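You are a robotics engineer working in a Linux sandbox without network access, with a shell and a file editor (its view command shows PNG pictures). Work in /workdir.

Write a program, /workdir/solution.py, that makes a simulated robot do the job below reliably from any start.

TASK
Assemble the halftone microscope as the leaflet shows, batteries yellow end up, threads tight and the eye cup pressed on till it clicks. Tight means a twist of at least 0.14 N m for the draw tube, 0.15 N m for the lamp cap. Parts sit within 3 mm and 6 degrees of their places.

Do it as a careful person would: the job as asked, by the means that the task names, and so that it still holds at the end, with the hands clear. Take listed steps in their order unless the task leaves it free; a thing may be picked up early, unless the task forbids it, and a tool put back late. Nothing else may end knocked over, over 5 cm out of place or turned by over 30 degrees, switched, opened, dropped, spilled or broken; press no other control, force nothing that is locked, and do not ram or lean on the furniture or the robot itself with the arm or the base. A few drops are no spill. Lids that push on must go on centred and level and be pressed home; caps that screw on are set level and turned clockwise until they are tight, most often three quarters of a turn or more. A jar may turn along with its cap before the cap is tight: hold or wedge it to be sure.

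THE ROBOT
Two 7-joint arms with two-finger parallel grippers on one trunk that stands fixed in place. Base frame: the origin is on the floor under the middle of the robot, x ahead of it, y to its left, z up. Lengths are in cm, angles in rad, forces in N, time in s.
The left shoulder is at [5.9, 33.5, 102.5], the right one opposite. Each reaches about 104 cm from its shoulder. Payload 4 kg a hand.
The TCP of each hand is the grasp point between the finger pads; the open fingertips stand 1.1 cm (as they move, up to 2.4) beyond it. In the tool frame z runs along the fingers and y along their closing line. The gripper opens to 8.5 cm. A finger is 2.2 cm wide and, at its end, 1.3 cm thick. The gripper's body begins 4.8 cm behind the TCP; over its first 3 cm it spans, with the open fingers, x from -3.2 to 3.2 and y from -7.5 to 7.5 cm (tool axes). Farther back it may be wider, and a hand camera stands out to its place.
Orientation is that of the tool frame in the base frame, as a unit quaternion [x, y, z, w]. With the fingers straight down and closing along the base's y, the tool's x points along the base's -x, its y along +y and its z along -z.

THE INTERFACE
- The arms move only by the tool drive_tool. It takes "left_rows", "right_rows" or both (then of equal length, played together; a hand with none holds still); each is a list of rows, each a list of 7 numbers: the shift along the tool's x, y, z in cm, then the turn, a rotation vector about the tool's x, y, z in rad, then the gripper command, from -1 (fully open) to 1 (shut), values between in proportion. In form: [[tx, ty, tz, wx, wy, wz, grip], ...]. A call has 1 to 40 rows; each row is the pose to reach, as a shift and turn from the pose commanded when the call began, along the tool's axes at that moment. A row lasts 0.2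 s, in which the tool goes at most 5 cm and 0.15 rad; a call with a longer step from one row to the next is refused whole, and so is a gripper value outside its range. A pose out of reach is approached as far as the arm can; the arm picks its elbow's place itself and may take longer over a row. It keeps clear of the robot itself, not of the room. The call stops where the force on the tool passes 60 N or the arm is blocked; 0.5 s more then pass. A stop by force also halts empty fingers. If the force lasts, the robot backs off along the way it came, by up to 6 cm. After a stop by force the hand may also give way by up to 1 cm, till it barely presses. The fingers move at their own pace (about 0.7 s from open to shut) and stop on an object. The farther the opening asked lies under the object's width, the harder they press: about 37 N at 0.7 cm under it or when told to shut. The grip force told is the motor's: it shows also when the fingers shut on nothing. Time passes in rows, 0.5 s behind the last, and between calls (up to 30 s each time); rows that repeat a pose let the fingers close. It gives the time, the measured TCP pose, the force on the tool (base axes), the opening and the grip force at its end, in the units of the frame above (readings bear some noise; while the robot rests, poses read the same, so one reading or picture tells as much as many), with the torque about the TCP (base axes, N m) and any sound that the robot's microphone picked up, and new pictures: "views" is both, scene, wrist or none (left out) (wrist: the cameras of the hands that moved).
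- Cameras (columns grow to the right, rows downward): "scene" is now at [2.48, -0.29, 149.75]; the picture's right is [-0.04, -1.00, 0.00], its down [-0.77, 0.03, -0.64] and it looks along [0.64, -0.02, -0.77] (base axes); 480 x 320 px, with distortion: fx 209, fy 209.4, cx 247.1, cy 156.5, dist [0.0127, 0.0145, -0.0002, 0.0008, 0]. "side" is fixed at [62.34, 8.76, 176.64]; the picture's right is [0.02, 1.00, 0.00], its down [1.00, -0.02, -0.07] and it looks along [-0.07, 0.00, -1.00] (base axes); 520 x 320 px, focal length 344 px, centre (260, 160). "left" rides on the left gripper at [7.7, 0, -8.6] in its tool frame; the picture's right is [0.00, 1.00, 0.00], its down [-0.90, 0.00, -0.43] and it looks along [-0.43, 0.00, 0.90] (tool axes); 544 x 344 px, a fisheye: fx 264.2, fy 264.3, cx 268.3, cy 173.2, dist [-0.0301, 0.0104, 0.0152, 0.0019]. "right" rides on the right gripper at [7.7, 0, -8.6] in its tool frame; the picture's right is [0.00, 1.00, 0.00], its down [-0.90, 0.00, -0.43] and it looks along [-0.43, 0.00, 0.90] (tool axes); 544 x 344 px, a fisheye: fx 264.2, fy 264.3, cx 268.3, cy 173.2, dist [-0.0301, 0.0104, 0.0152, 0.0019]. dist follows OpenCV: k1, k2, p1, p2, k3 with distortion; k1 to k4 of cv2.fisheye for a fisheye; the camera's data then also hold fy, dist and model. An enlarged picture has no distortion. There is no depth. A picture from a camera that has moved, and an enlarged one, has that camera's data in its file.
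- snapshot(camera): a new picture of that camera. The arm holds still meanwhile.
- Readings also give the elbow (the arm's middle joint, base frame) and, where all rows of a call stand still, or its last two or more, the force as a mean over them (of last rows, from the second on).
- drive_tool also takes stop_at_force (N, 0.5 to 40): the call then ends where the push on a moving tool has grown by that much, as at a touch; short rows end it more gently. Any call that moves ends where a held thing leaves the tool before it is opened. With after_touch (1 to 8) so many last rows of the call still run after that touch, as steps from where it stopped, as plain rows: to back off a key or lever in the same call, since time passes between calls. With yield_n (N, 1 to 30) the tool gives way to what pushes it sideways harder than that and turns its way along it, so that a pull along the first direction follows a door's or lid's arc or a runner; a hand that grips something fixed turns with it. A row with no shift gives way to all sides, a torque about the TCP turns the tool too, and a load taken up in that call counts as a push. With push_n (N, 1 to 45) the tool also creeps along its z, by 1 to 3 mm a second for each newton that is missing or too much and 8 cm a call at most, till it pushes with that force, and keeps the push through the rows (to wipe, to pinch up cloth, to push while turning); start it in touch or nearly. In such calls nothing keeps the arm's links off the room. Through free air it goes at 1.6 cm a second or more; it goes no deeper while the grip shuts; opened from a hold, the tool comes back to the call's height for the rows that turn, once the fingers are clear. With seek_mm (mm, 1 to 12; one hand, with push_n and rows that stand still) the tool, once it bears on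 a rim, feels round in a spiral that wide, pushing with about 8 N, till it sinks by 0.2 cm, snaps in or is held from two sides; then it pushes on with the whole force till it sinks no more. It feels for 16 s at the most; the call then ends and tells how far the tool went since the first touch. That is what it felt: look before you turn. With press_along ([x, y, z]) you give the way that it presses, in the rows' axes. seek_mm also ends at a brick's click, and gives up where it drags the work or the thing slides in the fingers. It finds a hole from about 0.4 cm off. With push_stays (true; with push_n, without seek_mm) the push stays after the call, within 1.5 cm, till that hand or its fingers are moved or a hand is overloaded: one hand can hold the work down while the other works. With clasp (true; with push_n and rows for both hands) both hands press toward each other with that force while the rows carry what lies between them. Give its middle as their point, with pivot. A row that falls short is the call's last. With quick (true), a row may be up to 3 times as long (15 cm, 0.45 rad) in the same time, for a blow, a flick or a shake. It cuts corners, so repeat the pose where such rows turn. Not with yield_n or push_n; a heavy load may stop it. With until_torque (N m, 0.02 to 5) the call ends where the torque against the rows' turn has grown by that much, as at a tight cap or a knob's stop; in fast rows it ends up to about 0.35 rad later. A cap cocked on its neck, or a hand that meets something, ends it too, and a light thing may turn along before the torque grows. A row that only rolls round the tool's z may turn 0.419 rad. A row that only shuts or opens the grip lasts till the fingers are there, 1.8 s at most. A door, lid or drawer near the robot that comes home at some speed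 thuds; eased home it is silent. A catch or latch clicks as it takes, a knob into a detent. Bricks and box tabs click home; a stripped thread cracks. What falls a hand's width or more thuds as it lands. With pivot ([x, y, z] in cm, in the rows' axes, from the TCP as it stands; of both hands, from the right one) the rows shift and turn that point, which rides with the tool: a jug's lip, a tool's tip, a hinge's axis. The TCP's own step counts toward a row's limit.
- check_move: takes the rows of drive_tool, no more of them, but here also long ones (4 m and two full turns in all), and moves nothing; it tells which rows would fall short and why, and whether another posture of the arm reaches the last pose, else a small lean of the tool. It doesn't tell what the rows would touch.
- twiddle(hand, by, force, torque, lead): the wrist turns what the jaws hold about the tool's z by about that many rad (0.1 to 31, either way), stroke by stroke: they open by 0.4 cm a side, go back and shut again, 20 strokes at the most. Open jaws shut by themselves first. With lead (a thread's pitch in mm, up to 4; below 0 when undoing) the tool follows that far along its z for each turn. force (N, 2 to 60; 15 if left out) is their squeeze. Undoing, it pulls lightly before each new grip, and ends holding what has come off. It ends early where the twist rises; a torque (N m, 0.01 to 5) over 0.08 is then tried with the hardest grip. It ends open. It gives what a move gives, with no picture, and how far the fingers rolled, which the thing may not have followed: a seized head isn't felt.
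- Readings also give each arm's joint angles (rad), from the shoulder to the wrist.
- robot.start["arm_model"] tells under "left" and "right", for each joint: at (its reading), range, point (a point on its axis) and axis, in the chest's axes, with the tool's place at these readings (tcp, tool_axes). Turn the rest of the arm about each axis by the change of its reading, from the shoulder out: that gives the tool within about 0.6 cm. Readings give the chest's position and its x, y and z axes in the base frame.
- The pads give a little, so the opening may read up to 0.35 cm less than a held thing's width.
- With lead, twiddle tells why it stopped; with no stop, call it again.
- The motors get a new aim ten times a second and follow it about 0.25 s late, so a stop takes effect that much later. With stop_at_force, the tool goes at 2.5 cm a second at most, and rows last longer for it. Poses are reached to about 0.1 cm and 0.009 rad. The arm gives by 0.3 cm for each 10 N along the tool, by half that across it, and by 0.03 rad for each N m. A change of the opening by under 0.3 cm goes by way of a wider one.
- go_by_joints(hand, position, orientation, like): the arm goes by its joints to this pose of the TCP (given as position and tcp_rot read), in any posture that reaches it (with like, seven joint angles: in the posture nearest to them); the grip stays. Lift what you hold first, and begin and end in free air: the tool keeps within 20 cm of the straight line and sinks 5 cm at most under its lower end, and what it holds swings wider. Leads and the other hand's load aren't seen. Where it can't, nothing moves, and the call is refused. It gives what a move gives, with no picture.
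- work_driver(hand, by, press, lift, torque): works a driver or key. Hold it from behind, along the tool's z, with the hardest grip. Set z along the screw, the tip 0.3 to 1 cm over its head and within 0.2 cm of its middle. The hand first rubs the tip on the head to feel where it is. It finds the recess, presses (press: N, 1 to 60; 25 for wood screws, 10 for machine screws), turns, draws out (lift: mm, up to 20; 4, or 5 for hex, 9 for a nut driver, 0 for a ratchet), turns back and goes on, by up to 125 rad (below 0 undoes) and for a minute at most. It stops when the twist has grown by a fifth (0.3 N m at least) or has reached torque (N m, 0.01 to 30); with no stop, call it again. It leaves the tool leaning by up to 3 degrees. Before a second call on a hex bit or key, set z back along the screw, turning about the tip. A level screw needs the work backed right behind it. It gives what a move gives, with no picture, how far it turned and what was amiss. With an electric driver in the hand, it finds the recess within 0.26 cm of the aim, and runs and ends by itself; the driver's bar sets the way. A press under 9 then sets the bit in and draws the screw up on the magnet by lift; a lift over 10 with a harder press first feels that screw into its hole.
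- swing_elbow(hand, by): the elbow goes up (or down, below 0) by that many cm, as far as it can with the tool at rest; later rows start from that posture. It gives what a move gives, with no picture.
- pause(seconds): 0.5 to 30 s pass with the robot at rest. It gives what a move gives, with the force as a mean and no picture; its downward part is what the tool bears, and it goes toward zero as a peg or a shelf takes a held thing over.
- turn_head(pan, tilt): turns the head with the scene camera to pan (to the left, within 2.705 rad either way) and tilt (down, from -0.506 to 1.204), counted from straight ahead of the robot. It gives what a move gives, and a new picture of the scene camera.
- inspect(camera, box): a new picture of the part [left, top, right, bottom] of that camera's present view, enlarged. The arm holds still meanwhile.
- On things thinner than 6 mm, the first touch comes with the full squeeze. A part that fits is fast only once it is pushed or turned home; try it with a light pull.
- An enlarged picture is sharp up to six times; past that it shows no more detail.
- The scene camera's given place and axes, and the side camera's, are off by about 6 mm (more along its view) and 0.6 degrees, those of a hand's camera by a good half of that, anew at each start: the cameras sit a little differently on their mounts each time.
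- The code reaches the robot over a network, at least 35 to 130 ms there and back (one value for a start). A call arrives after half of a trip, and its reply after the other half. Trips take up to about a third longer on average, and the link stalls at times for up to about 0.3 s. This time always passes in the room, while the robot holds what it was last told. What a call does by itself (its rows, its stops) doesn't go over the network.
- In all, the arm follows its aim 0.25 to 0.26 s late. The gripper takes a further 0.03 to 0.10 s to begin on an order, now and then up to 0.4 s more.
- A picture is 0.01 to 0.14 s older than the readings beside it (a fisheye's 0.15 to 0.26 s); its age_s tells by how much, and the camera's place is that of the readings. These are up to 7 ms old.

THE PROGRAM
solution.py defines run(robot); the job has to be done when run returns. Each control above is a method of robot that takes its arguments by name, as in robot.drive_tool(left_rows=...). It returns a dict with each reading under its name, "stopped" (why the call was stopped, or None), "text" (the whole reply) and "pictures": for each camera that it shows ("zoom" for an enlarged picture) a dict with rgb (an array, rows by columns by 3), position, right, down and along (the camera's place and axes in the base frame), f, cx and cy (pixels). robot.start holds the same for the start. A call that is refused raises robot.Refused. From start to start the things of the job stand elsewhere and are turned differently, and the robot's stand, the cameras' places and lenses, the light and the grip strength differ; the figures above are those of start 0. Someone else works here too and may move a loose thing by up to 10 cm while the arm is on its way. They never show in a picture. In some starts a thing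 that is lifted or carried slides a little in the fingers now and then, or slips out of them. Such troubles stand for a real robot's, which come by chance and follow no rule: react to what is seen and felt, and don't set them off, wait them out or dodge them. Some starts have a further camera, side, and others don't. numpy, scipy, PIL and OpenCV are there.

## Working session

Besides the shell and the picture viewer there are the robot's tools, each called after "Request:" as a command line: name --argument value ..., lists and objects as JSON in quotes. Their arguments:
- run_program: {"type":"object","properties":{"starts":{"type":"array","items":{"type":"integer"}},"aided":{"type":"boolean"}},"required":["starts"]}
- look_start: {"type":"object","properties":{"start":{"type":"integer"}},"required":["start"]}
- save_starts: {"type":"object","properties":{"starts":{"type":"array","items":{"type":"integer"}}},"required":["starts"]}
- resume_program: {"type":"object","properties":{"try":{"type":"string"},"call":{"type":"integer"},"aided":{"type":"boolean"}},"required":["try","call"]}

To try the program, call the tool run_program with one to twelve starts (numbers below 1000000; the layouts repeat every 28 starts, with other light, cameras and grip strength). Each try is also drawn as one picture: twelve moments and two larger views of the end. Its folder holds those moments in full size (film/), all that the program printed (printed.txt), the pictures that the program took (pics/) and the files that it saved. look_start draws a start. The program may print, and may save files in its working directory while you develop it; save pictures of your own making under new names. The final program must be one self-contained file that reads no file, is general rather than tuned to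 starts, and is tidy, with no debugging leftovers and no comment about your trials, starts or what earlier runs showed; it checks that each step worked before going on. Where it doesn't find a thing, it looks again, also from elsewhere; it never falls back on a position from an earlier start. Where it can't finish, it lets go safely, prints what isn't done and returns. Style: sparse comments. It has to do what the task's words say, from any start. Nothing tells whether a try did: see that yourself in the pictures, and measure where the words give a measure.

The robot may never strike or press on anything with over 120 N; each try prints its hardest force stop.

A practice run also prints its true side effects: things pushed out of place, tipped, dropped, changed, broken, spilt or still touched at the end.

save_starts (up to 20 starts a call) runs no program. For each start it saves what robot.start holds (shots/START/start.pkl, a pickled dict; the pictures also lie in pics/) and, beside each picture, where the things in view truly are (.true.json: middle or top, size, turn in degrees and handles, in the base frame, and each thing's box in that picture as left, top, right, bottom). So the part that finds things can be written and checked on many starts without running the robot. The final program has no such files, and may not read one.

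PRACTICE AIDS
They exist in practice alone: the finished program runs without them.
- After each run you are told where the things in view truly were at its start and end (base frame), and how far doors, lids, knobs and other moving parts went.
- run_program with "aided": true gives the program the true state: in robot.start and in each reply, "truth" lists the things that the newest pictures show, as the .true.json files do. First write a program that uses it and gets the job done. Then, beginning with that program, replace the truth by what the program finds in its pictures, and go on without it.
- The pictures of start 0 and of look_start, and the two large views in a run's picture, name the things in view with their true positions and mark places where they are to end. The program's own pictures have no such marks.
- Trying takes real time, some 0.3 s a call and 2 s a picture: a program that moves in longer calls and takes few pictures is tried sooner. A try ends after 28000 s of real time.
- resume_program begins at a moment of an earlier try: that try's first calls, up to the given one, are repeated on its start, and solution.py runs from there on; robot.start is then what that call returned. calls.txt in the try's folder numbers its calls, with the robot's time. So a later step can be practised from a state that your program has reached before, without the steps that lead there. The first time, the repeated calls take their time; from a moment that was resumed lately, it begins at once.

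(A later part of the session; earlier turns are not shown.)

```bash
cd /workdir; ls; ls src dev; wc -l src/*.py solution.py; cat mk.sh
```

```text
__pycache__
dev
mk.sh
mont.py
pics
runs
shots
solution.py
solution_029.py.bak
src
src_bak1
src_bak2
src_bak3
src_bak4
src_bak5
src_bak6
src_bak7
src_old
start0
tr.py
v
dev:
_plans.py
a1.py
a10.py
a11.py
a12.py
a13.py
a14.py
a15.py
a2.py
a3.py
a4.py
a5.py
a6.py
a7.py
a8.py
a9.py
b1.py
b2.py
b3.py
b4.py
batseats.pkl
c1.py
c2.py
c3.py
c4.py
c5.pkl
c5.py
cal0.pkl
cal1.pkl
cal11.pkl
cal13.pkl
cal14.pkl
cal15.pkl
cal16.pkl
cal18.pkl
cal19.pkl
cal2.pkl
cal3.pkl
cal32.pkl
cal5.pkl
cal7.pkl
cal8.pkl
cal9.pkl
colours.pkl
d1.py
d2.py
d3.py
dbg.py
e1.py
e2.py
e3.py
env.py
exp1.py
exp2.py
f1.py
f2.py
f3.py
fits.pkl
fits2.pkl
g1.py
h1.py
h2.py
h3.py
inj.py
lay.py
lib0.py
meas.py
p1.py
plan1.txt
plan2.txt
plan3.txt
plans.py
resume.py
rp.py
x1.py
x1lib.py
x2.py
x3.py

src:
00_head.py
10_shapes.py
20_view.py
25_match.py
27_room.py
30_hand.py
40_plan.py
50_job.py
    73 src/00_head.py
   197 src/10_shapes.py
   131 src/20_view.py
   212 src/25_match.py
   258 src/27_room.py
   197 src/30_hand.py
   179 src/40_plan.py
   408 src/50_job.py
  1655 solution.py
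  3310 total
#!/bin/bash
cat src/*.py "$@" > solution.py && python -m py_compile solution.py && wc -l solution.py
```

```bash
cd /workdir; cat src/27_room.py
```

```text
# ---------------------------------------------------------------- the table and what is on it

TABLE_HEIGHT = 74.0
LEAFLET = Block((20, 46, 29), "white")
LIKELY, SURE = 0.22, 0.37


@dataclass(eq=False)
class Part:
    """Heights count from the table: the mouth that takes the part, and the part's middle once it is home.

    The fingers reach down the part by hold. A part is fast once the hand has felt its joint being made."""
    name: str
    shape: Lathed
    column: float
    mouth: float
    seat: float
    hold: float
    joint: str = "slide"
    pose: Pose = None
    disturbed: bool = False
    fast: bool = False

    @property
    def home(self):
        return np.array([self.column, 0, self.seat])

    @property
    def sunk(self):
        """How far the top lies under the mouth once the part is home."""
        return self.mouth - self.seat - self.shape.height / 2


def leaflet_steps():
    return [Part("objective lens", LENS, BARREL_X, 7.6, 4.3, 0.7),
            Part("spacer ring", SPACER, BARREL_X, 7.6, 5.7, 0.7),
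            Part("scale ring", SCALE, BARREL_X, 7.6, 7.1, 0.7),
            Part("draw tube", DRAW_TUBE, BARREL_X, 7.6, 9.2, 2.2, "thread"),
            Part("eyepiece", EYEPIECE, BARREL_X, 11.6, 11.7, 1.7),
            Part("eye cup", EYE_CUP, BARREL_X, 13.7, 13.9, 1.1, "click"),
            Part("first battery", BATTERY, LAMP_X, 11.6, 4.3, 1.5),
            Part("second battery", BATTERY, LAMP_X, 11.6, 9.3, 1.5),
            Part("lamp cap", LAMP_CAP, LAMP_X, 11.6, 11.8, 1.1, "thread")]


@dataclass
class Sighting:
    score: float
    pose: Pose
    shape: Lathed


def apart(a, b):
    """The distance in plan."""
    return np.linalg.norm((a - b)[..., :2], axis=-1)


def attitudes(shape, step):
    """The ways that a shape's axis may point. Of a ring's like ends, the one toward the hands counts as its top."""
    return [axis for axis in directions(step, (0, np.pi)) if shape not in RINGS or axis @ [-0.3, 0, 1] > 0]


def nearest_views(views, point, count=3):
    shown = [view for view in views if view.shows(point + np.outer([0, 4], UP), margin=20).all()]
    return sorted(shown, key=lambda view: np.linalg.norm(view.camera.p - point))[:count]


class Room:
    def __init__(self):
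        self.table, self.parts, self.sightings = TABLE_HEIGHT, leaflet_steps(), []
        self.loose, self.stand_shape = list(self.parts), STAND
        self.stand = self.board = self.leaflet = self.chart = self.inland = None

    def set_done(self, part, done):
        self.loose = [other for other in self.parts if (not done if other is part else other in self.loose)]
        self.stand_shape = STAND.with_parts((other.shape, other.home) for other in self.parts if other not in self.loose)

    def on_column(self, part, height):
        return self.stand.to_base(np.array([part.column, 0, height]))

    def on_table(self, point, rise=0.0):
        return np.r_[point[:2], self.table + rise]

    def resting(self, shape, point, axes):
        return [Pose(self.on_table(point, shape.depth(axis)), swing(UP, axis)) for axis in axes]

    def fixtures(self):
        return [(shape, pose * Pose(at)) for body, pose in ((BOARD, self.board), (self.stand_shape, self.stand)) if pose
                for shape, at in body.members]

    def obstacles(self, but=None):
        things = [(shape, pose) for shape, pose in self.fixtures() if not but or shape is not but.shape]
        things += [(part.shape, part.pose) for part in self.loose if part is not but] + [(LEAFLET, self.leaflet)]
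        return [(shape, pose) for shape, pose in things if pose]

    def distance(self, points, obstacles):
        return np.min([points[:, 2] - self.table, *(shape.distance(pose.to_own(points)) for shape, pose in obstacles)], axis=0)

    def screened(self, point, eye, obstacles):
        return self.distance(point + np.arange(1.5, 20)[:, None] * unit(eye - point), obstacles).min() < 0.5

    def map_out(self, views):
        chart = self.chart = Chart(views, self.table + 1.2)
        chart.learn_cloth()
        cloth, ground = chart.fit("cloth"), chart.fit("cloth", "wood")
        table = chart.hull(cloth)
        self.inland = cv2.distanceTransform(table, cv2.DIST_L2, 5) * chart.STEP
        white = chart.fit("white") * table
        broad = white * np.minimum(chart.blurred(white, 4) / 0.35, 1)
        score, pose = chart.rectangle(broad, (table - white) * chart.shown.any(axis=0), (2, 42), np.arange(-0.6, 0.6, 0.02))
        if score > 1.1:
            foot = Pose(self.on_table(pose.to_base(np.array([-1.0, 0, 0]))), pose.R @ turn([0, 0.35, 0]))
            self.leaflet = foot * Pose(LEAFLET.half * [1, 0, 1])
        self.board = self.find_body(BOARD, chart.fit("wood"), cloth)
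        if not (stand := self.find_body(self.stand_shape, chart.fit("steel"), ground)):
            raise Trouble("the stand is not in view")
        self.stand = stand

    def find_body(self, body, inner, outer):
        _, pose = self.chart.rectangle(inner, outer, 2 * body.members[0][0].half[:2], np.arange(0, np.pi, 0.05))
        pose = Pose(self.on_table(pose.p), pose.R)
        for reach, yaws in ((5, np.arange(0, 2 * np.pi, np.pi / 24)), (1.5, np.arange(-0.09, 0.1, 0.03))):
            if not (views := nearest_views(self.chart.views, pose.p)):
                return None
            guesses = [Pose(pose.p, turn(yaw * UP) @ pose.R) for yaw in yaws]
            score, pose = search(views, body, guesses, reach, [0.0], 90)[0]
        return refine(views, body, pose, SLIDING, (0.6, 0.45, 0.3))[0] if score > 0.25 else None

    def follow_stand(self, views, shape):
        """Brings the stand's pose up to date, if the views show it near its place; tells whether they do."""
        fits = [refine(views, shape, self.stand, SLIDING)]
        if fits[0][1] < 0.45:
            guesses = [Pose(self.stand.p, turn(yaw * UP) @ self.stand.R) for yaw in np.arange(-0.15, 0.16, 0.03)]
            fits.append(refine(views, shape, search(views, shape, guesses, 2.0, [0.0], 180)[0][1], SLIDING))
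        pose, met = max(fits, key=lambda fit: fit[1])
        if met > 0.3:
            self.stand = pose
        return met > 0.3

    def floors(self, spot, within=2.5):
        """Heights over the table at which a part near this spot may rest."""
        return np.array([0.0] + [pose.p[2] + shape.half[2] - self.table for shape, pose in self.fixtures()
                                 if isinstance(shape, Block) and box_distance(pose.to_own(spot)[:2], shape.half[:2]) < within])

    def rises(self, spot, step):
        return np.add.outer(self.floors(spot), np.arange(-0.2, 0.21, step)).ravel()

    def open_ground(self, chart):
        other = np.uint8((chart.fit("cloth", "wood", "steel") < 0.4) & (self.inland > 0))
        large = cv2.morphologyEx(other, cv2.MORPH_OPEN, np.ones((31, 31), np.uint8))
        region = (self.inland > 1) & (cv2.dilate(large, disc(3)) == 0)
        if self.leaflet:
            region &= LEAFLET.distance(self.leaflet.to_own(chart.points)) > 0
        return region

    def find_parts(self):
        chart, fixtures = Chart(self.chart.views, self.table + 1.8), self.fixtures()
        columns = [(shape, pose) for shape, pose in fixtures if isinstance(shape, Lathed)]
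        region = self.open_ground(chart) & np.all([apart(chart.points, pose.p) > shape.radius for shape, pose in columns], axis=0)
        cells = chart.peaks(chart.detail() * region, 40, 3.2, 0.03)
        axes = directions(0.3, (0, 0.6)) + directions(0.25, (np.pi / 2, np.pi / 2)) + [-UP]
        self.sightings = []
        for shape in self.loose_shapes():
            promise = chart.blurred(chart.fit(*shape.paints - {"chrome"}), 1.2)
            for cell in sorted(cells, key=lambda cell: -promise[cell])[:16 if "black" in shape.paints else 7]:
                point = chart.points[cell]
                clear = [view for view in chart.views if not self.screened(point, view.camera.p, columns)]
                if views := nearest_views(clear, point):
                    score, pose = search(views, shape, self.resting(shape, point, axes), 3.0, self.rises(point, 0.2), 36)[0]
                    if chart.at(self.inland, pose.p) > 0.5 and self.distance(pose.p[None] + UP, columns)[0] > 0.6 * shape.radius:
                        self.sightings.append(Sighting(score, pose, shape))
        self.assign()

    def loose_shapes(self):
        return list(dict.fromkeys(part.shape for part in self.loose))

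    def assign(self):
        """Shares the things sighted out among the loose parts. Sightings at one place are of one thing."""
        things = []
        for sighting in sorted(self.sightings, key=lambda sighting: -sighting.score):
            for best, fits in things:
                if apart(sighting.pose.p, best.pose.p) < max(best.shape.radius + 0.6 * sighting.shape.radius, 2.3):
                    fits.setdefault(sighting.shape, sighting)
                    break
            else:
                things.append((sighting, {sighting.shape: sighting}))
        gains = np.array([[max(fits[part.shape].score - LIKELY, 0) if part.shape in fits else 0 for _, fits in things]
                          for part in self.loose])
        for part in self.loose:
            part.pose = None
        for k, j in zip(*linear_sum_assignment(gains, maximize=True)):
            if gains[k, j]:
                self.loose[k].pose = things[j][1][self.loose[k].shape].pose

    def forget(self, spot, shape=None):
        """Drops the sightings at the spot, or just those of one shape; gives the best score among them."""
        gone = [s for s in self.sightings if apart(s.pose.p, spot) < 2.3 and shape in (None, s.shape)]
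        self.sightings = [s for s in self.sightings if not any(s is other for other in gone)]
        return max((s.score for s in gone), default=0)

    def confirm(self, shape, pose):
        self.forget(pose.p)
        self.sightings.append(Sighting(1.0, pose, shape))

    def identify(self, views, shape, spot):
        found = []
        for other in self.loose_shapes():
            if other is shape or "black" in other.paints & shape.paints:
                guesses = self.resting(other, spot, attitudes(other, 0.25))
                found += [Sighting(*hit, other) for hit in search(views, other, guesses, 2.0, self.rises(spot, 0.1), 48)]
        found = sorted(found, key=lambda sighting: -sighting.score)[:6]
        return max((Sighting(*polish(views, s.shape, s.pose), s.shape) for s in found), key=lambda sighting: sighting.score)

    def at_rest(self, views, shape, pose):
        """The pose made exact, with the knowledge that a part which is all but upright stands flat on a floor."""
        pose, _ = refine(views, shape, pose)
        floors = self.table + self.floors(pose.p, shape.radius) + shape.height / 2
        level = floors[np.argmin(abs(floors - pose.p[2]))]
        if abs(pose.axis[2]) < np.cos(0.14) or abs(level - pose.p[2]) > 0.4:
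            return pose
        return refine(views, shape, Pose(np.r_[pose.p[:2], level], swing(UP, np.sign(pose.axis[2]) * UP)), SLIDING)[0]

    def at_column(self, views, part):
        """The part's pose if the views show it in or on its mouth, else None. Amid bare metal, edges tell more than paint."""
        shape, guesses = part.shape, []
        for at in part.home + np.outer(np.arange(0, part.sunk + shape.height, 0.4), UP):
            if part.sunk < 3 or at[2] + shape.height / 2 > part.mouth + 0.6:
                guesses.append((Fitted(shape, self.stand_shape, at), self.stand * Pose(at)))
        perched = [Pose(self.on_column(part, part.mouth + shape.depth(axis)), swing(UP, axis)) for axis in attitudes(shape, 0.2)]
        guesses += [(shape, pose) for _, pose in search(views, shape, perched, 1.0, np.arange(-1.3, 0.3, 0.1), 48)[:5]]
        score, pose = max((polish(views, *guess, edge_weight=2 / 3) for guess in guesses), key=lambda hit: hit[0])
        return pose if score > 0.48 else None

    def is_home(self, part):
        """Judges by the pose last seen. A part deep in its tube may be out of sight; the parts over it vouch for it."""
        if not part.pose:
            return part.fast and part.sunk > 0
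        off = part.pose.p - self.on_column(part, part.seat)
        if part.sunk > 0:
            return off[2] < part.sunk + 0.4 and np.hypot(*off[:2]) < 0.4
        return np.linalg.norm(off) < 0.22 and angle_between(part.pose.axis, UP) < 0.08 and (part.fast or part.joint == "slide")

    def free_spots(self, part, origin, giver, taker):
        chart, radius = self.chart, part.shape.radius
        points, room = chart.points.reshape(-1, 3), np.full(self.inland.size, 8.0)
        for shape, pose in self.obstacles(part):
            if shape is BOARD.members[0][0]:
                room[abs(box_distance(pose.to_own(points)[:, :2], shape.half[:2])) < radius + 2] = 0
            else:
                room = np.minimum(room, shape.distance(pose.to_own(points + 0.4 * UP)))
        room = room.reshape(chart.CELLS) * (chart.blurred(chart.fit("cloth", "wood"), 1.5) > 0.35)
        usable = (room > radius + 1.5) & (self.inland > 6) & (abs(apart(chart.points, taker) - 55) < 11)
        effort = 0.12 * apart(chart.points, origin) + 0.6 * np.maximum(apart(chart.points, giver) - 68, 0)
        merit = usable * (100 + room + 0.5 * np.minimum(self.inland, 14) - effort)
        spots = [chart.points[cell] for cell in chart.peaks(merit, 12, 4, 0)]
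        return [self.on_table(spot, self.floors(spot, 0).max()) for spot in spots]
```

```bash
cd /workdir; cat src/50_job.py
```

```text
# ---------------------------------------------------------------- the job

ALL_ROUND = (0.4, 0.8, 24), (0.4, 0.25, 17), (1.8, 0.5, 22), (3.1, 0.4, 24), (1.0, 0.3, 30), (4.6, 0.5, 20)
TWO_SIDES = (0.4, 0.55, 25), (1.5, 0.55, 25)
FROM_ABOVE = (0.4, 0.2, 20), (2.6, 0.2, 20)
ASLANT = (0.4, 0.75, 22), (1.8, 0.65, 22)
EASY_REACH, HEADROOM, TIGHT, TRIES = 66.5, 25.0, 0.18, 12


class Job:
    def __init__(self, robot):
        readings = dict(robot.start)
        self.hands = [Hand(robot, side, readings) for side in ("left", "right")]
        self.mishaps = Trouble, robot.Refused, ValueError, cv2.error
        self.room, self.builder, self.surveys, self.mapped = Room(), None, 0, False

    def travel(self, hand, goal):
        for other in self.hands:
            if other is not hand:
                self.park(other)
        self.go(hand, goal)

    def go(self, hand, goal):
        if hand.contorted and not hand.hold:
            hand.unwind(self.room.table + HEADROOM)
        hand.move(*route(self.room, hand, goal))

    def park(self, hand):
        if np.linalg.norm(hand.pose.p - hand.rest.p) > 2:
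            self.go(hand, hand.rest)

    def look(self, hand, point, span, wishes, screens=(), least=2):
        views = []
        for pose in viewpoints(self.room, hand, point, wishes, screens):
            self.travel(hand, pose)
            views.append(hand.picture(point, span))
        if len(views) < least:
            raise Trouble(f"the {hand.side} hand cannot get a good look")
        return views

    def lose_track(self, what):
        self.mapped = False
        raise Trouble(f"the {what} is not where it was")

    # Finding things

    def survey(self):
        room, views = self.room, []
        jitter = np.random.default_rng(self.surveys).uniform(-4, 4, 2) * (self.surveys > 0)
        self.surveys += 1
        for hand in self.hands:
            hand.set_opening(FULL_OPENING)
            across = hand.shoulder[1] + hand.sign * np.array([13, -2, -17, -32])
            for x, y, pitch in [(57, y, 0.3) for y in across] + [(75, y, 0.5) for y in across[::-1]]:
                point = room.on_table(np.array([x, y]) + jitter, 1)
                for pose in viewpoints(room, hand, point, [(0.4, pitch, 41)], ()):
                    self.travel(hand, pose)
                    views.append(hand.picture(point, (24, 17)))
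        room.map_out(views)
        self.builder = min(self.hands, key=lambda hand: apart(hand.shoulder, room.stand.p))
        self.measure_stand()
        if room.board:
            lens = next((hand.lens for hand in self.hands if not hand.lens.known), None)
            room.board, _ = refine([view for view in views if apart(view.camera.p, room.board.p) < 45], BOARD,
                                   Pose(room.on_table(room.board.p), room.board.R), SLIDING,
                                   (0.8, 0.6, 0.45, 0.3, 0.2, 0.15), lens)
        room.find_parts()
        self.mapped = True

    def measure_stand(self):
        """Finds the stand's exact pose; the first time, also the builder's camera mount and the table's height."""
        room, lens = self.room, self.builder.lens
        middle = room.stand.to_base(np.array([(BARREL_X + LAMP_X) / 2, 0, 8.5]))
        if lens.known:
            if not room.follow_stand(self.look(self.builder, middle, 7, ALL_ROUND[::2]), room.stand_shape):
                self.lose_track("stand")
            return
        views = self.look(self.builder, middle, 6.5, ALL_ROUND)
        pose, met = calibrate(views, room.stand_shape, room.stand, STAND.members[1:], LEVEL)
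        if met < 0.35:
            lens.mount = Pose(np.zeros(3))
            self.lose_track("stand")
        room.stand, room.table, lens.play = pose, pose.p[2], 0.08

    def locate(self, part):
        room = self.room
        for _ in range(4):
            if not part.pose:
                break
            spot = part.pose.p
            hand = min(self.hands, key=lambda hand: max(apart(spot, hand.shoulder), 69) + 0.1 * (hand is not self.builder))
            self.learn_mount(hand)
            views = self.look(hand, spot, 5, TWO_SIDES, room.obstacles(part), least=0)
            was_sure = room.forget(spot, part.shape) == 1
            if views and (seen := room.identify(views, part.shape, spot)).score > SURE:
                pose = room.at_rest(views, seen.shape, seen.pose)
                room.confirm(seen.shape, pose)
                if seen.shape is part.shape:
                    part.pose = pose
                    return views
            elif was_sure:
                break
            room.assign()
        part.disturbed = True
        self.lose_track(part.name)

    def learn_mount(self, hand):
        room = self.room
        if hand.lens.known:
            return
        part = min((part for part in room.loose if part.pose),
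                   key=lambda part: apart(part.pose.p, hand.shoulder) + 8 * ("black" in part.shape.paints))
        views = self.look(hand, part.pose.p, 5, ALL_ROUND, room.obstacles(part))
        seen = room.identify(views[::2], part.shape, part.pose.p)
        pose, _ = calibrate(views, seen.shape, seen.pose, [(seen.shape, np.zeros(3))], FREE)
        pose = room.at_rest(views, seen.shape, pose)
        pose, met = refine(views, seen.shape, pose, SLIDING if abs(pose.axis[2]) > 0.999 else FREE, lens=hand.lens)
        if met < 0.4:
            hand.lens.mount = Pose(np.zeros(3))
            self.lose_track(part.name)
        hand.lens.play = 0.1

    def look_at_seat(self, part):
        """Sets the part's pose to what its column shows, or to None; gives the views."""
        room = self.room
        views = self.look(self.builder, room.on_column(part, max(part.seat, part.mouth - 1)), 5,
                          FROM_ABOVE if part.sunk > 0 else ASLANT)
        if not room.follow_stand(views, room.stand_shape.with_parts([(part.shape, part.home)])):
            self.measure_stand()
        part.pose = room.at_column(views, part)
        return views

    # Handling

    def close_on(self, hand, hold, tool):
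        hand.shift(tool.p - hand.pose.p, 0.5, stop_at_force=5)
        if np.linalg.norm(tool.p - hand.pose.p) > 0.45:
            raise Trouble(f"the fingers met something on the way to the {hold.part.name}")
        hand.set_opening(0)
        if not hand.grips(hold.width):
            raise Trouble(f"the fingers missed the {hold.part.name}")

    def grip(self, hand, hold, tool, views):
        room, part = self.room, hold.part
        self.learn_mount(hand)
        hand.set_opening(hold.width + SPARE)
        self.travel(hand, tool.shifted(-HOVER * tool.axis))
        view = hand.picture(part.pose.p, 4)
        score, pose = search([view], part.shape, [part.pose], 1.5, [0.0], 60)[0]
        if score < 0.25 or apart(pose.p, part.pose.p) > 0.4:
            raise Trouble(f"the {part.name} has been moved")
        pose = room.at_rest(views + [view], part.shape, part.pose)
        tilt = swing(part.pose.axis, pose.axis)
        tool = Pose(pose.p + tilt @ (tool.p - part.pose.p), tilt @ tool.R)
        hand.move(tool.shifted((1 - HOVER) * tool.axis))
        self.close_on(hand, hold, tool)
        hand.hold = hold.squared(hand.pose.inverse() * pose)
        room.forget(pose.p)
        part.pose = None

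    def take(self, hand, hold, tool, views):
        self.grip(hand, hold, tool, views)
        hand.withdraw()

    def check_hold(self, hand):
        """Looks at how the part sits in the fingers now; tells whether that was plain to see."""
        hold = hand.hold
        view = hand.picture((hand.pose * hold.pose).p, 3.5)
        hand.check_load()
        pose, met = in_fingers(view, hold.part.shape, view.tool * hold.pose)
        if met > 0.45:
            hold.pose = view.tool.inverse() * pose
        return met > 0.45

    def let_go(self, hand):
        hand.check_load()
        hand.hold.part.pose = hand.pose * hand.hold.pose
        hand.release()

    def put_down(self, hand):
        room, hold = self.room, hand.hold
        for taker in self.builder, hand:
            for axis in filter(hold.suits, resting_axes(taker)):
                for place in handover_places(room, hold.part, (hand.pose * hold.pose).p, hand, taker, axis):
                    if (found := tool_for(room, hand, hold, place.shifted(0.25 * UP))) and self.lands(hand, found[1]):
                        self.let_go(hand)
                        return room.confirm(hold.part.shape, hold.part.pose)
        raise Trouble(f"there is no place for the {hold.part.name}")

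    def lands(self, hand, tool):
        """Lowers the held part till it bears; tells whether that was on the floor meant for it."""
        place = tool * hand.hold.pose
        self.travel(hand, tool.shifted(-HOVER * tool.axis))
        self.check_hold(hand)
        tool = place * hand.hold.pose.inverse()
        hand.move(tool.shifted((1 - HOVER) * tool.axis))
        if not hand.shift(tool.p + 0.8 * UP - hand.pose.p, 0.5, stop_at_force=3):
            hand.shift(-1.8 * UP, 0.2, stop_at_force=3)
        if np.linalg.norm(hand.pose.p - tool.p) < 0.7 or hand.pose.p[2] < tool.p[2]:
            return True
        hand.withdraw()
        return False

    def transfer(self, part, views):
        hand, hold, tool = plan_transfer(self.room, self.hands, self.builder, part)
        self.take(hand, hold, tool, views)
        self.put_down(hand)

    def fetch(self, part):
        for _ in range(4):
            views = self.locate(part)
            hold = make_hold(part)
            if pick := tool_for(self.room, self.builder, hold, part.pose):
                return self.take(self.builder, hold, pick[1], views)
            self.transfer(part, views)
        raise Trouble(f"the {part.name} does not come to stand within reach")

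    def bring_stand_near(self):
        """Slides the stand a little toward the builder, by its lamp tube, if it is at the edge of the arm's reach."""
        room, hand = self.room, self.builder
        beyond = max(apart(room.on_column(part, 0), hand.shoulder) for part in room.loose) - EASY_REACH
        if beyond < 0.7:
            return
        hold, way, tool = plan_pull(room, hand, beyond)
        hand.set_opening(hold.width + SPARE)
        self.travel(hand, tool.shifted(-HOVER * tool.axis))
        self.mapped = False
        self.close_on(hand, hold, tool)
        start = hand.pose.p
        hand.shift(way, 0.3, stop_at_force=20)
        room.stand = room.stand.shifted((hand.pose.p - start) * [1, 1, 0])
        hand.release()
        self.measure_stand()
        self.mapped = True

    # Assembling

    def over_mouth(self, part, gap, twist):
        held, middle = self.builder.hold.pose, self.room.on_column(part, part.mouth + gap + part.shape.height / 2)
        axes = tool_axes(self.builder.yaw(middle, twist))
        axes = swing(axes @ held.axis, UP) @ axes
        return Pose(middle - axes @ held.p, axes)

    def depth(self, part):
        hand = self.builder
        hand.check_load()
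        return self.room.table + part.mouth + part.shape.height / 2 - (hand.pose * hand.hold.pose).p[2]

    def insert(self, part):
        room, hand = self.room, self.builder
        found = tool_for(room, hand, hand.hold, Pose(room.on_column(part, part.mouth + part.shape.height / 2)), 4)
        if not found:
            raise Trouble("the stand is out of reach")
        twist = hand.twist_and_lean(found[1])[0]
        self.travel(hand, self.over_mouth(part, 4, twist))
        part.disturbed = True
        view = hand.picture(room.stand.to_base(np.array([(BARREL_X + LAMP_X) / 2, 0, 8.0])), 7)
        if not room.follow_stand([view], room.stand_shape):
            self.measure_stand()
            self.travel(hand, self.over_mouth(part, 4, twist))
        if not self.check_hold(hand) or angle_between(hand.hold.pose.axis, -UP) > 0.2 or hand.overhang < 0.45:
            raise Trouble(f"the {part.name} sits askew in the fingers")
        goal = self.over_mouth(part, 0.7, twist)
        hand.move(goal, stride=1.0)
        hand.settle(goal)
        self.make_joint(part)

    def make_joint(self, part, back_first=False):
        hand = self.builder
        way_in = min(part.sunk + part.shape.height, hand.overhang)
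        hand.clicked = False
        hand.shift((self.depth(part) - way_in - 0.3) * UP, 0.15, stop_at_force=3)
        if part.joint == "thread":
            self.screw(part, back_first)
        else:
            self.press_in(part, 0.7 * way_in)
        part.fast = True
        self.let_go(hand)

    def press_in(self, part, enough):
        hand = self.builder
        for radius, push in (0, 7), (0.12, 7), (0.22, 7), (0.32, 7), (0.42, 7), (0, 11):
            hand.wiggle(radius, push * (1.6 if part.joint == "click" else 1))
            if self.depth(part) > enough and (hand.clicked or part.joint != "click"):
                return
        if self.depth(part) < enough:
            raise Trouble(f"the {part.name} does not go in")

    def screw(self, part, back_first):
        """Turns the part stroke by stroke until it is tight. Meanwhile the stand bears it, not the hand."""
        hand, hold = self.builder, make_hold(part)
        part.pose, hand.hold = hand.pose * hand.hold.pose, None
        point = part.pose.p + hold.pose.p[2] * UP
        for sense in [-1] * back_first + [1] * 9:
            self.regrip(hold, point, sense)
            rows = [[0, 0, 0, 0, 0, sense * 0.2 * k, 1] for k in range(1, 9)]
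            stiff = any(hand.drive(rows, push_n=5, until_torque=0.14 if sense > 0 else 1)["stopped"] for _ in range(3))
            point[2] = hand.pose.p[2]
            if stiff and sense > 0:
                self.regrip(hold, point, sense)
                if self.tighten() > TIGHT:
                    hand.hold = hold
                    return
        raise Trouble(f"the {part.name} does not get tight")

    def regrip(self, hold, point, sense):
        hand = self.builder
        hand.set_opening(hold.width + SPARE)
        goal = Pose(point, tool_axes(hand.yaw(point, 3 + hand.sign * (0.15 + 2.4 * sense))))
        hand.move(goal)
        hand.settle(goal)
        self.close_on(hand, hold, goal)

    def tighten(self):
        """Turns on in small steps until the twist is well over what is asked, or the pads slip. Gives the twist borne."""
        hand, twists, borne = self.builder, [0.0] * 3, 0.0
        while len(twists) < 28 and borne < TIGHT + 0.08 and twists[-1] < 2 * TIGHT:
            hand.drive([[0, 0, 0, 0, 0, 0.025 * k, 1] for k in (1, 2)], push_n=6)
            twists.append(hand.read("torque")[2])
            borne = max(borne, np.mean(twists[-4:]), twists[-1] - 0.08)
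        return borne

    def advance(self, part):
        """Takes the part one step on from wherever it is; tells whether it is seen to be home."""
        if part.disturbed:
            known, views = part.pose, self.look_at_seat(part)
            if self.room.is_home(part):
                return True
            was_fast, part.fast = part.fast, False
            if part.pose:
                self.mend(part, views, was_fast)
                return False
            part.pose = known
        self.bring_stand_near()
        self.fetch(part)
        self.insert(part)
        return False

    def mend(self, part, views, was_fast):
        """Goes on with a part that is in line with its mouth but not home, or else takes it off.

        A thread that got tight too soon is backed off first."""
        room, hold = self.room, make_hold(part)
        in_line = apart(part.pose.p, room.on_column(part, 0)) < 0.3 and angle_between(part.pose.axis, UP) < 0.15
        if in_line and (pick := tool_for(room, self.builder, hold, part.pose)):
            self.grip(self.builder, hold, pick[1], views)
            self.make_joint(part, back_first=was_fast)
        else:
            self.transfer(part, views)

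    def recover(self):
        room = self.room
        for hand in sorted(self.hands, key=lambda hand: -abs(hand.pose.p[1])):
            if hand.hold and hand.is_empty():
                hand.hold.part.disturbed = True
                hand.hold, self.mapped = None, False
            if not hand.hold and hand.grip == 1:
                hand.set_opening(hand.opening + SPARE)
            if clearance(room, room.obstacles(), hand.pose, hand.opening, hand.hold) < 2.5:
                hand.shift(-5 * hand.pose.axis, stop_at_force=10)
            if not hand.unwound:
                hand.unwind(room.table + HEADROOM)
            if hand.hold:
                self.put_down(hand)

    def install(self, part):
        """Tells whether the part got home. When things keep going wrong, the table is surveyed anew."""
        self.room.set_done(part, False)
        setbacks = 0
        for _ in range(TRIES):
            try:
                self.recover()
                if not self.mapped:
                    self.survey()
                if self.advance(part):
                    self.room.set_done(part, True)
                    return True
            except self.mishaps as mishap:
                print(f"{part.name}: {mishap}")
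                setbacks += 1
                self.mapped &= setbacks % 2 == 1
        return False

    def clear_away(self):
        """Parks both hands empty. A part for which no place is found is set down gently where it is."""
        for attempt in range(4):
            try:
                for hand in self.hands:
                    if hand.hold and attempt > 1:
                        hand.shift((self.room.table - hand.pose.p[2]) * UP, stop_at_force=3)
                        hand.release()
                self.recover()
                for hand in self.hands:
                    self.park(hand)
                return
            except self.mishaps as mishap:
                print(f"clearing away: {mishap}")

    def run(self):
        """Follows the leaflet. The eye cup, next to which the fingers work last, is checked again at the end."""
        room = self.room
        if not all(self.install(part) for part in room.parts + [part for part in room.parts if part.joint == "click"]):
            print("Not done:", ", ".join(part.name for part in room.loose))
        self.clear_away()


def run(robot):
    Job(robot).run()
```

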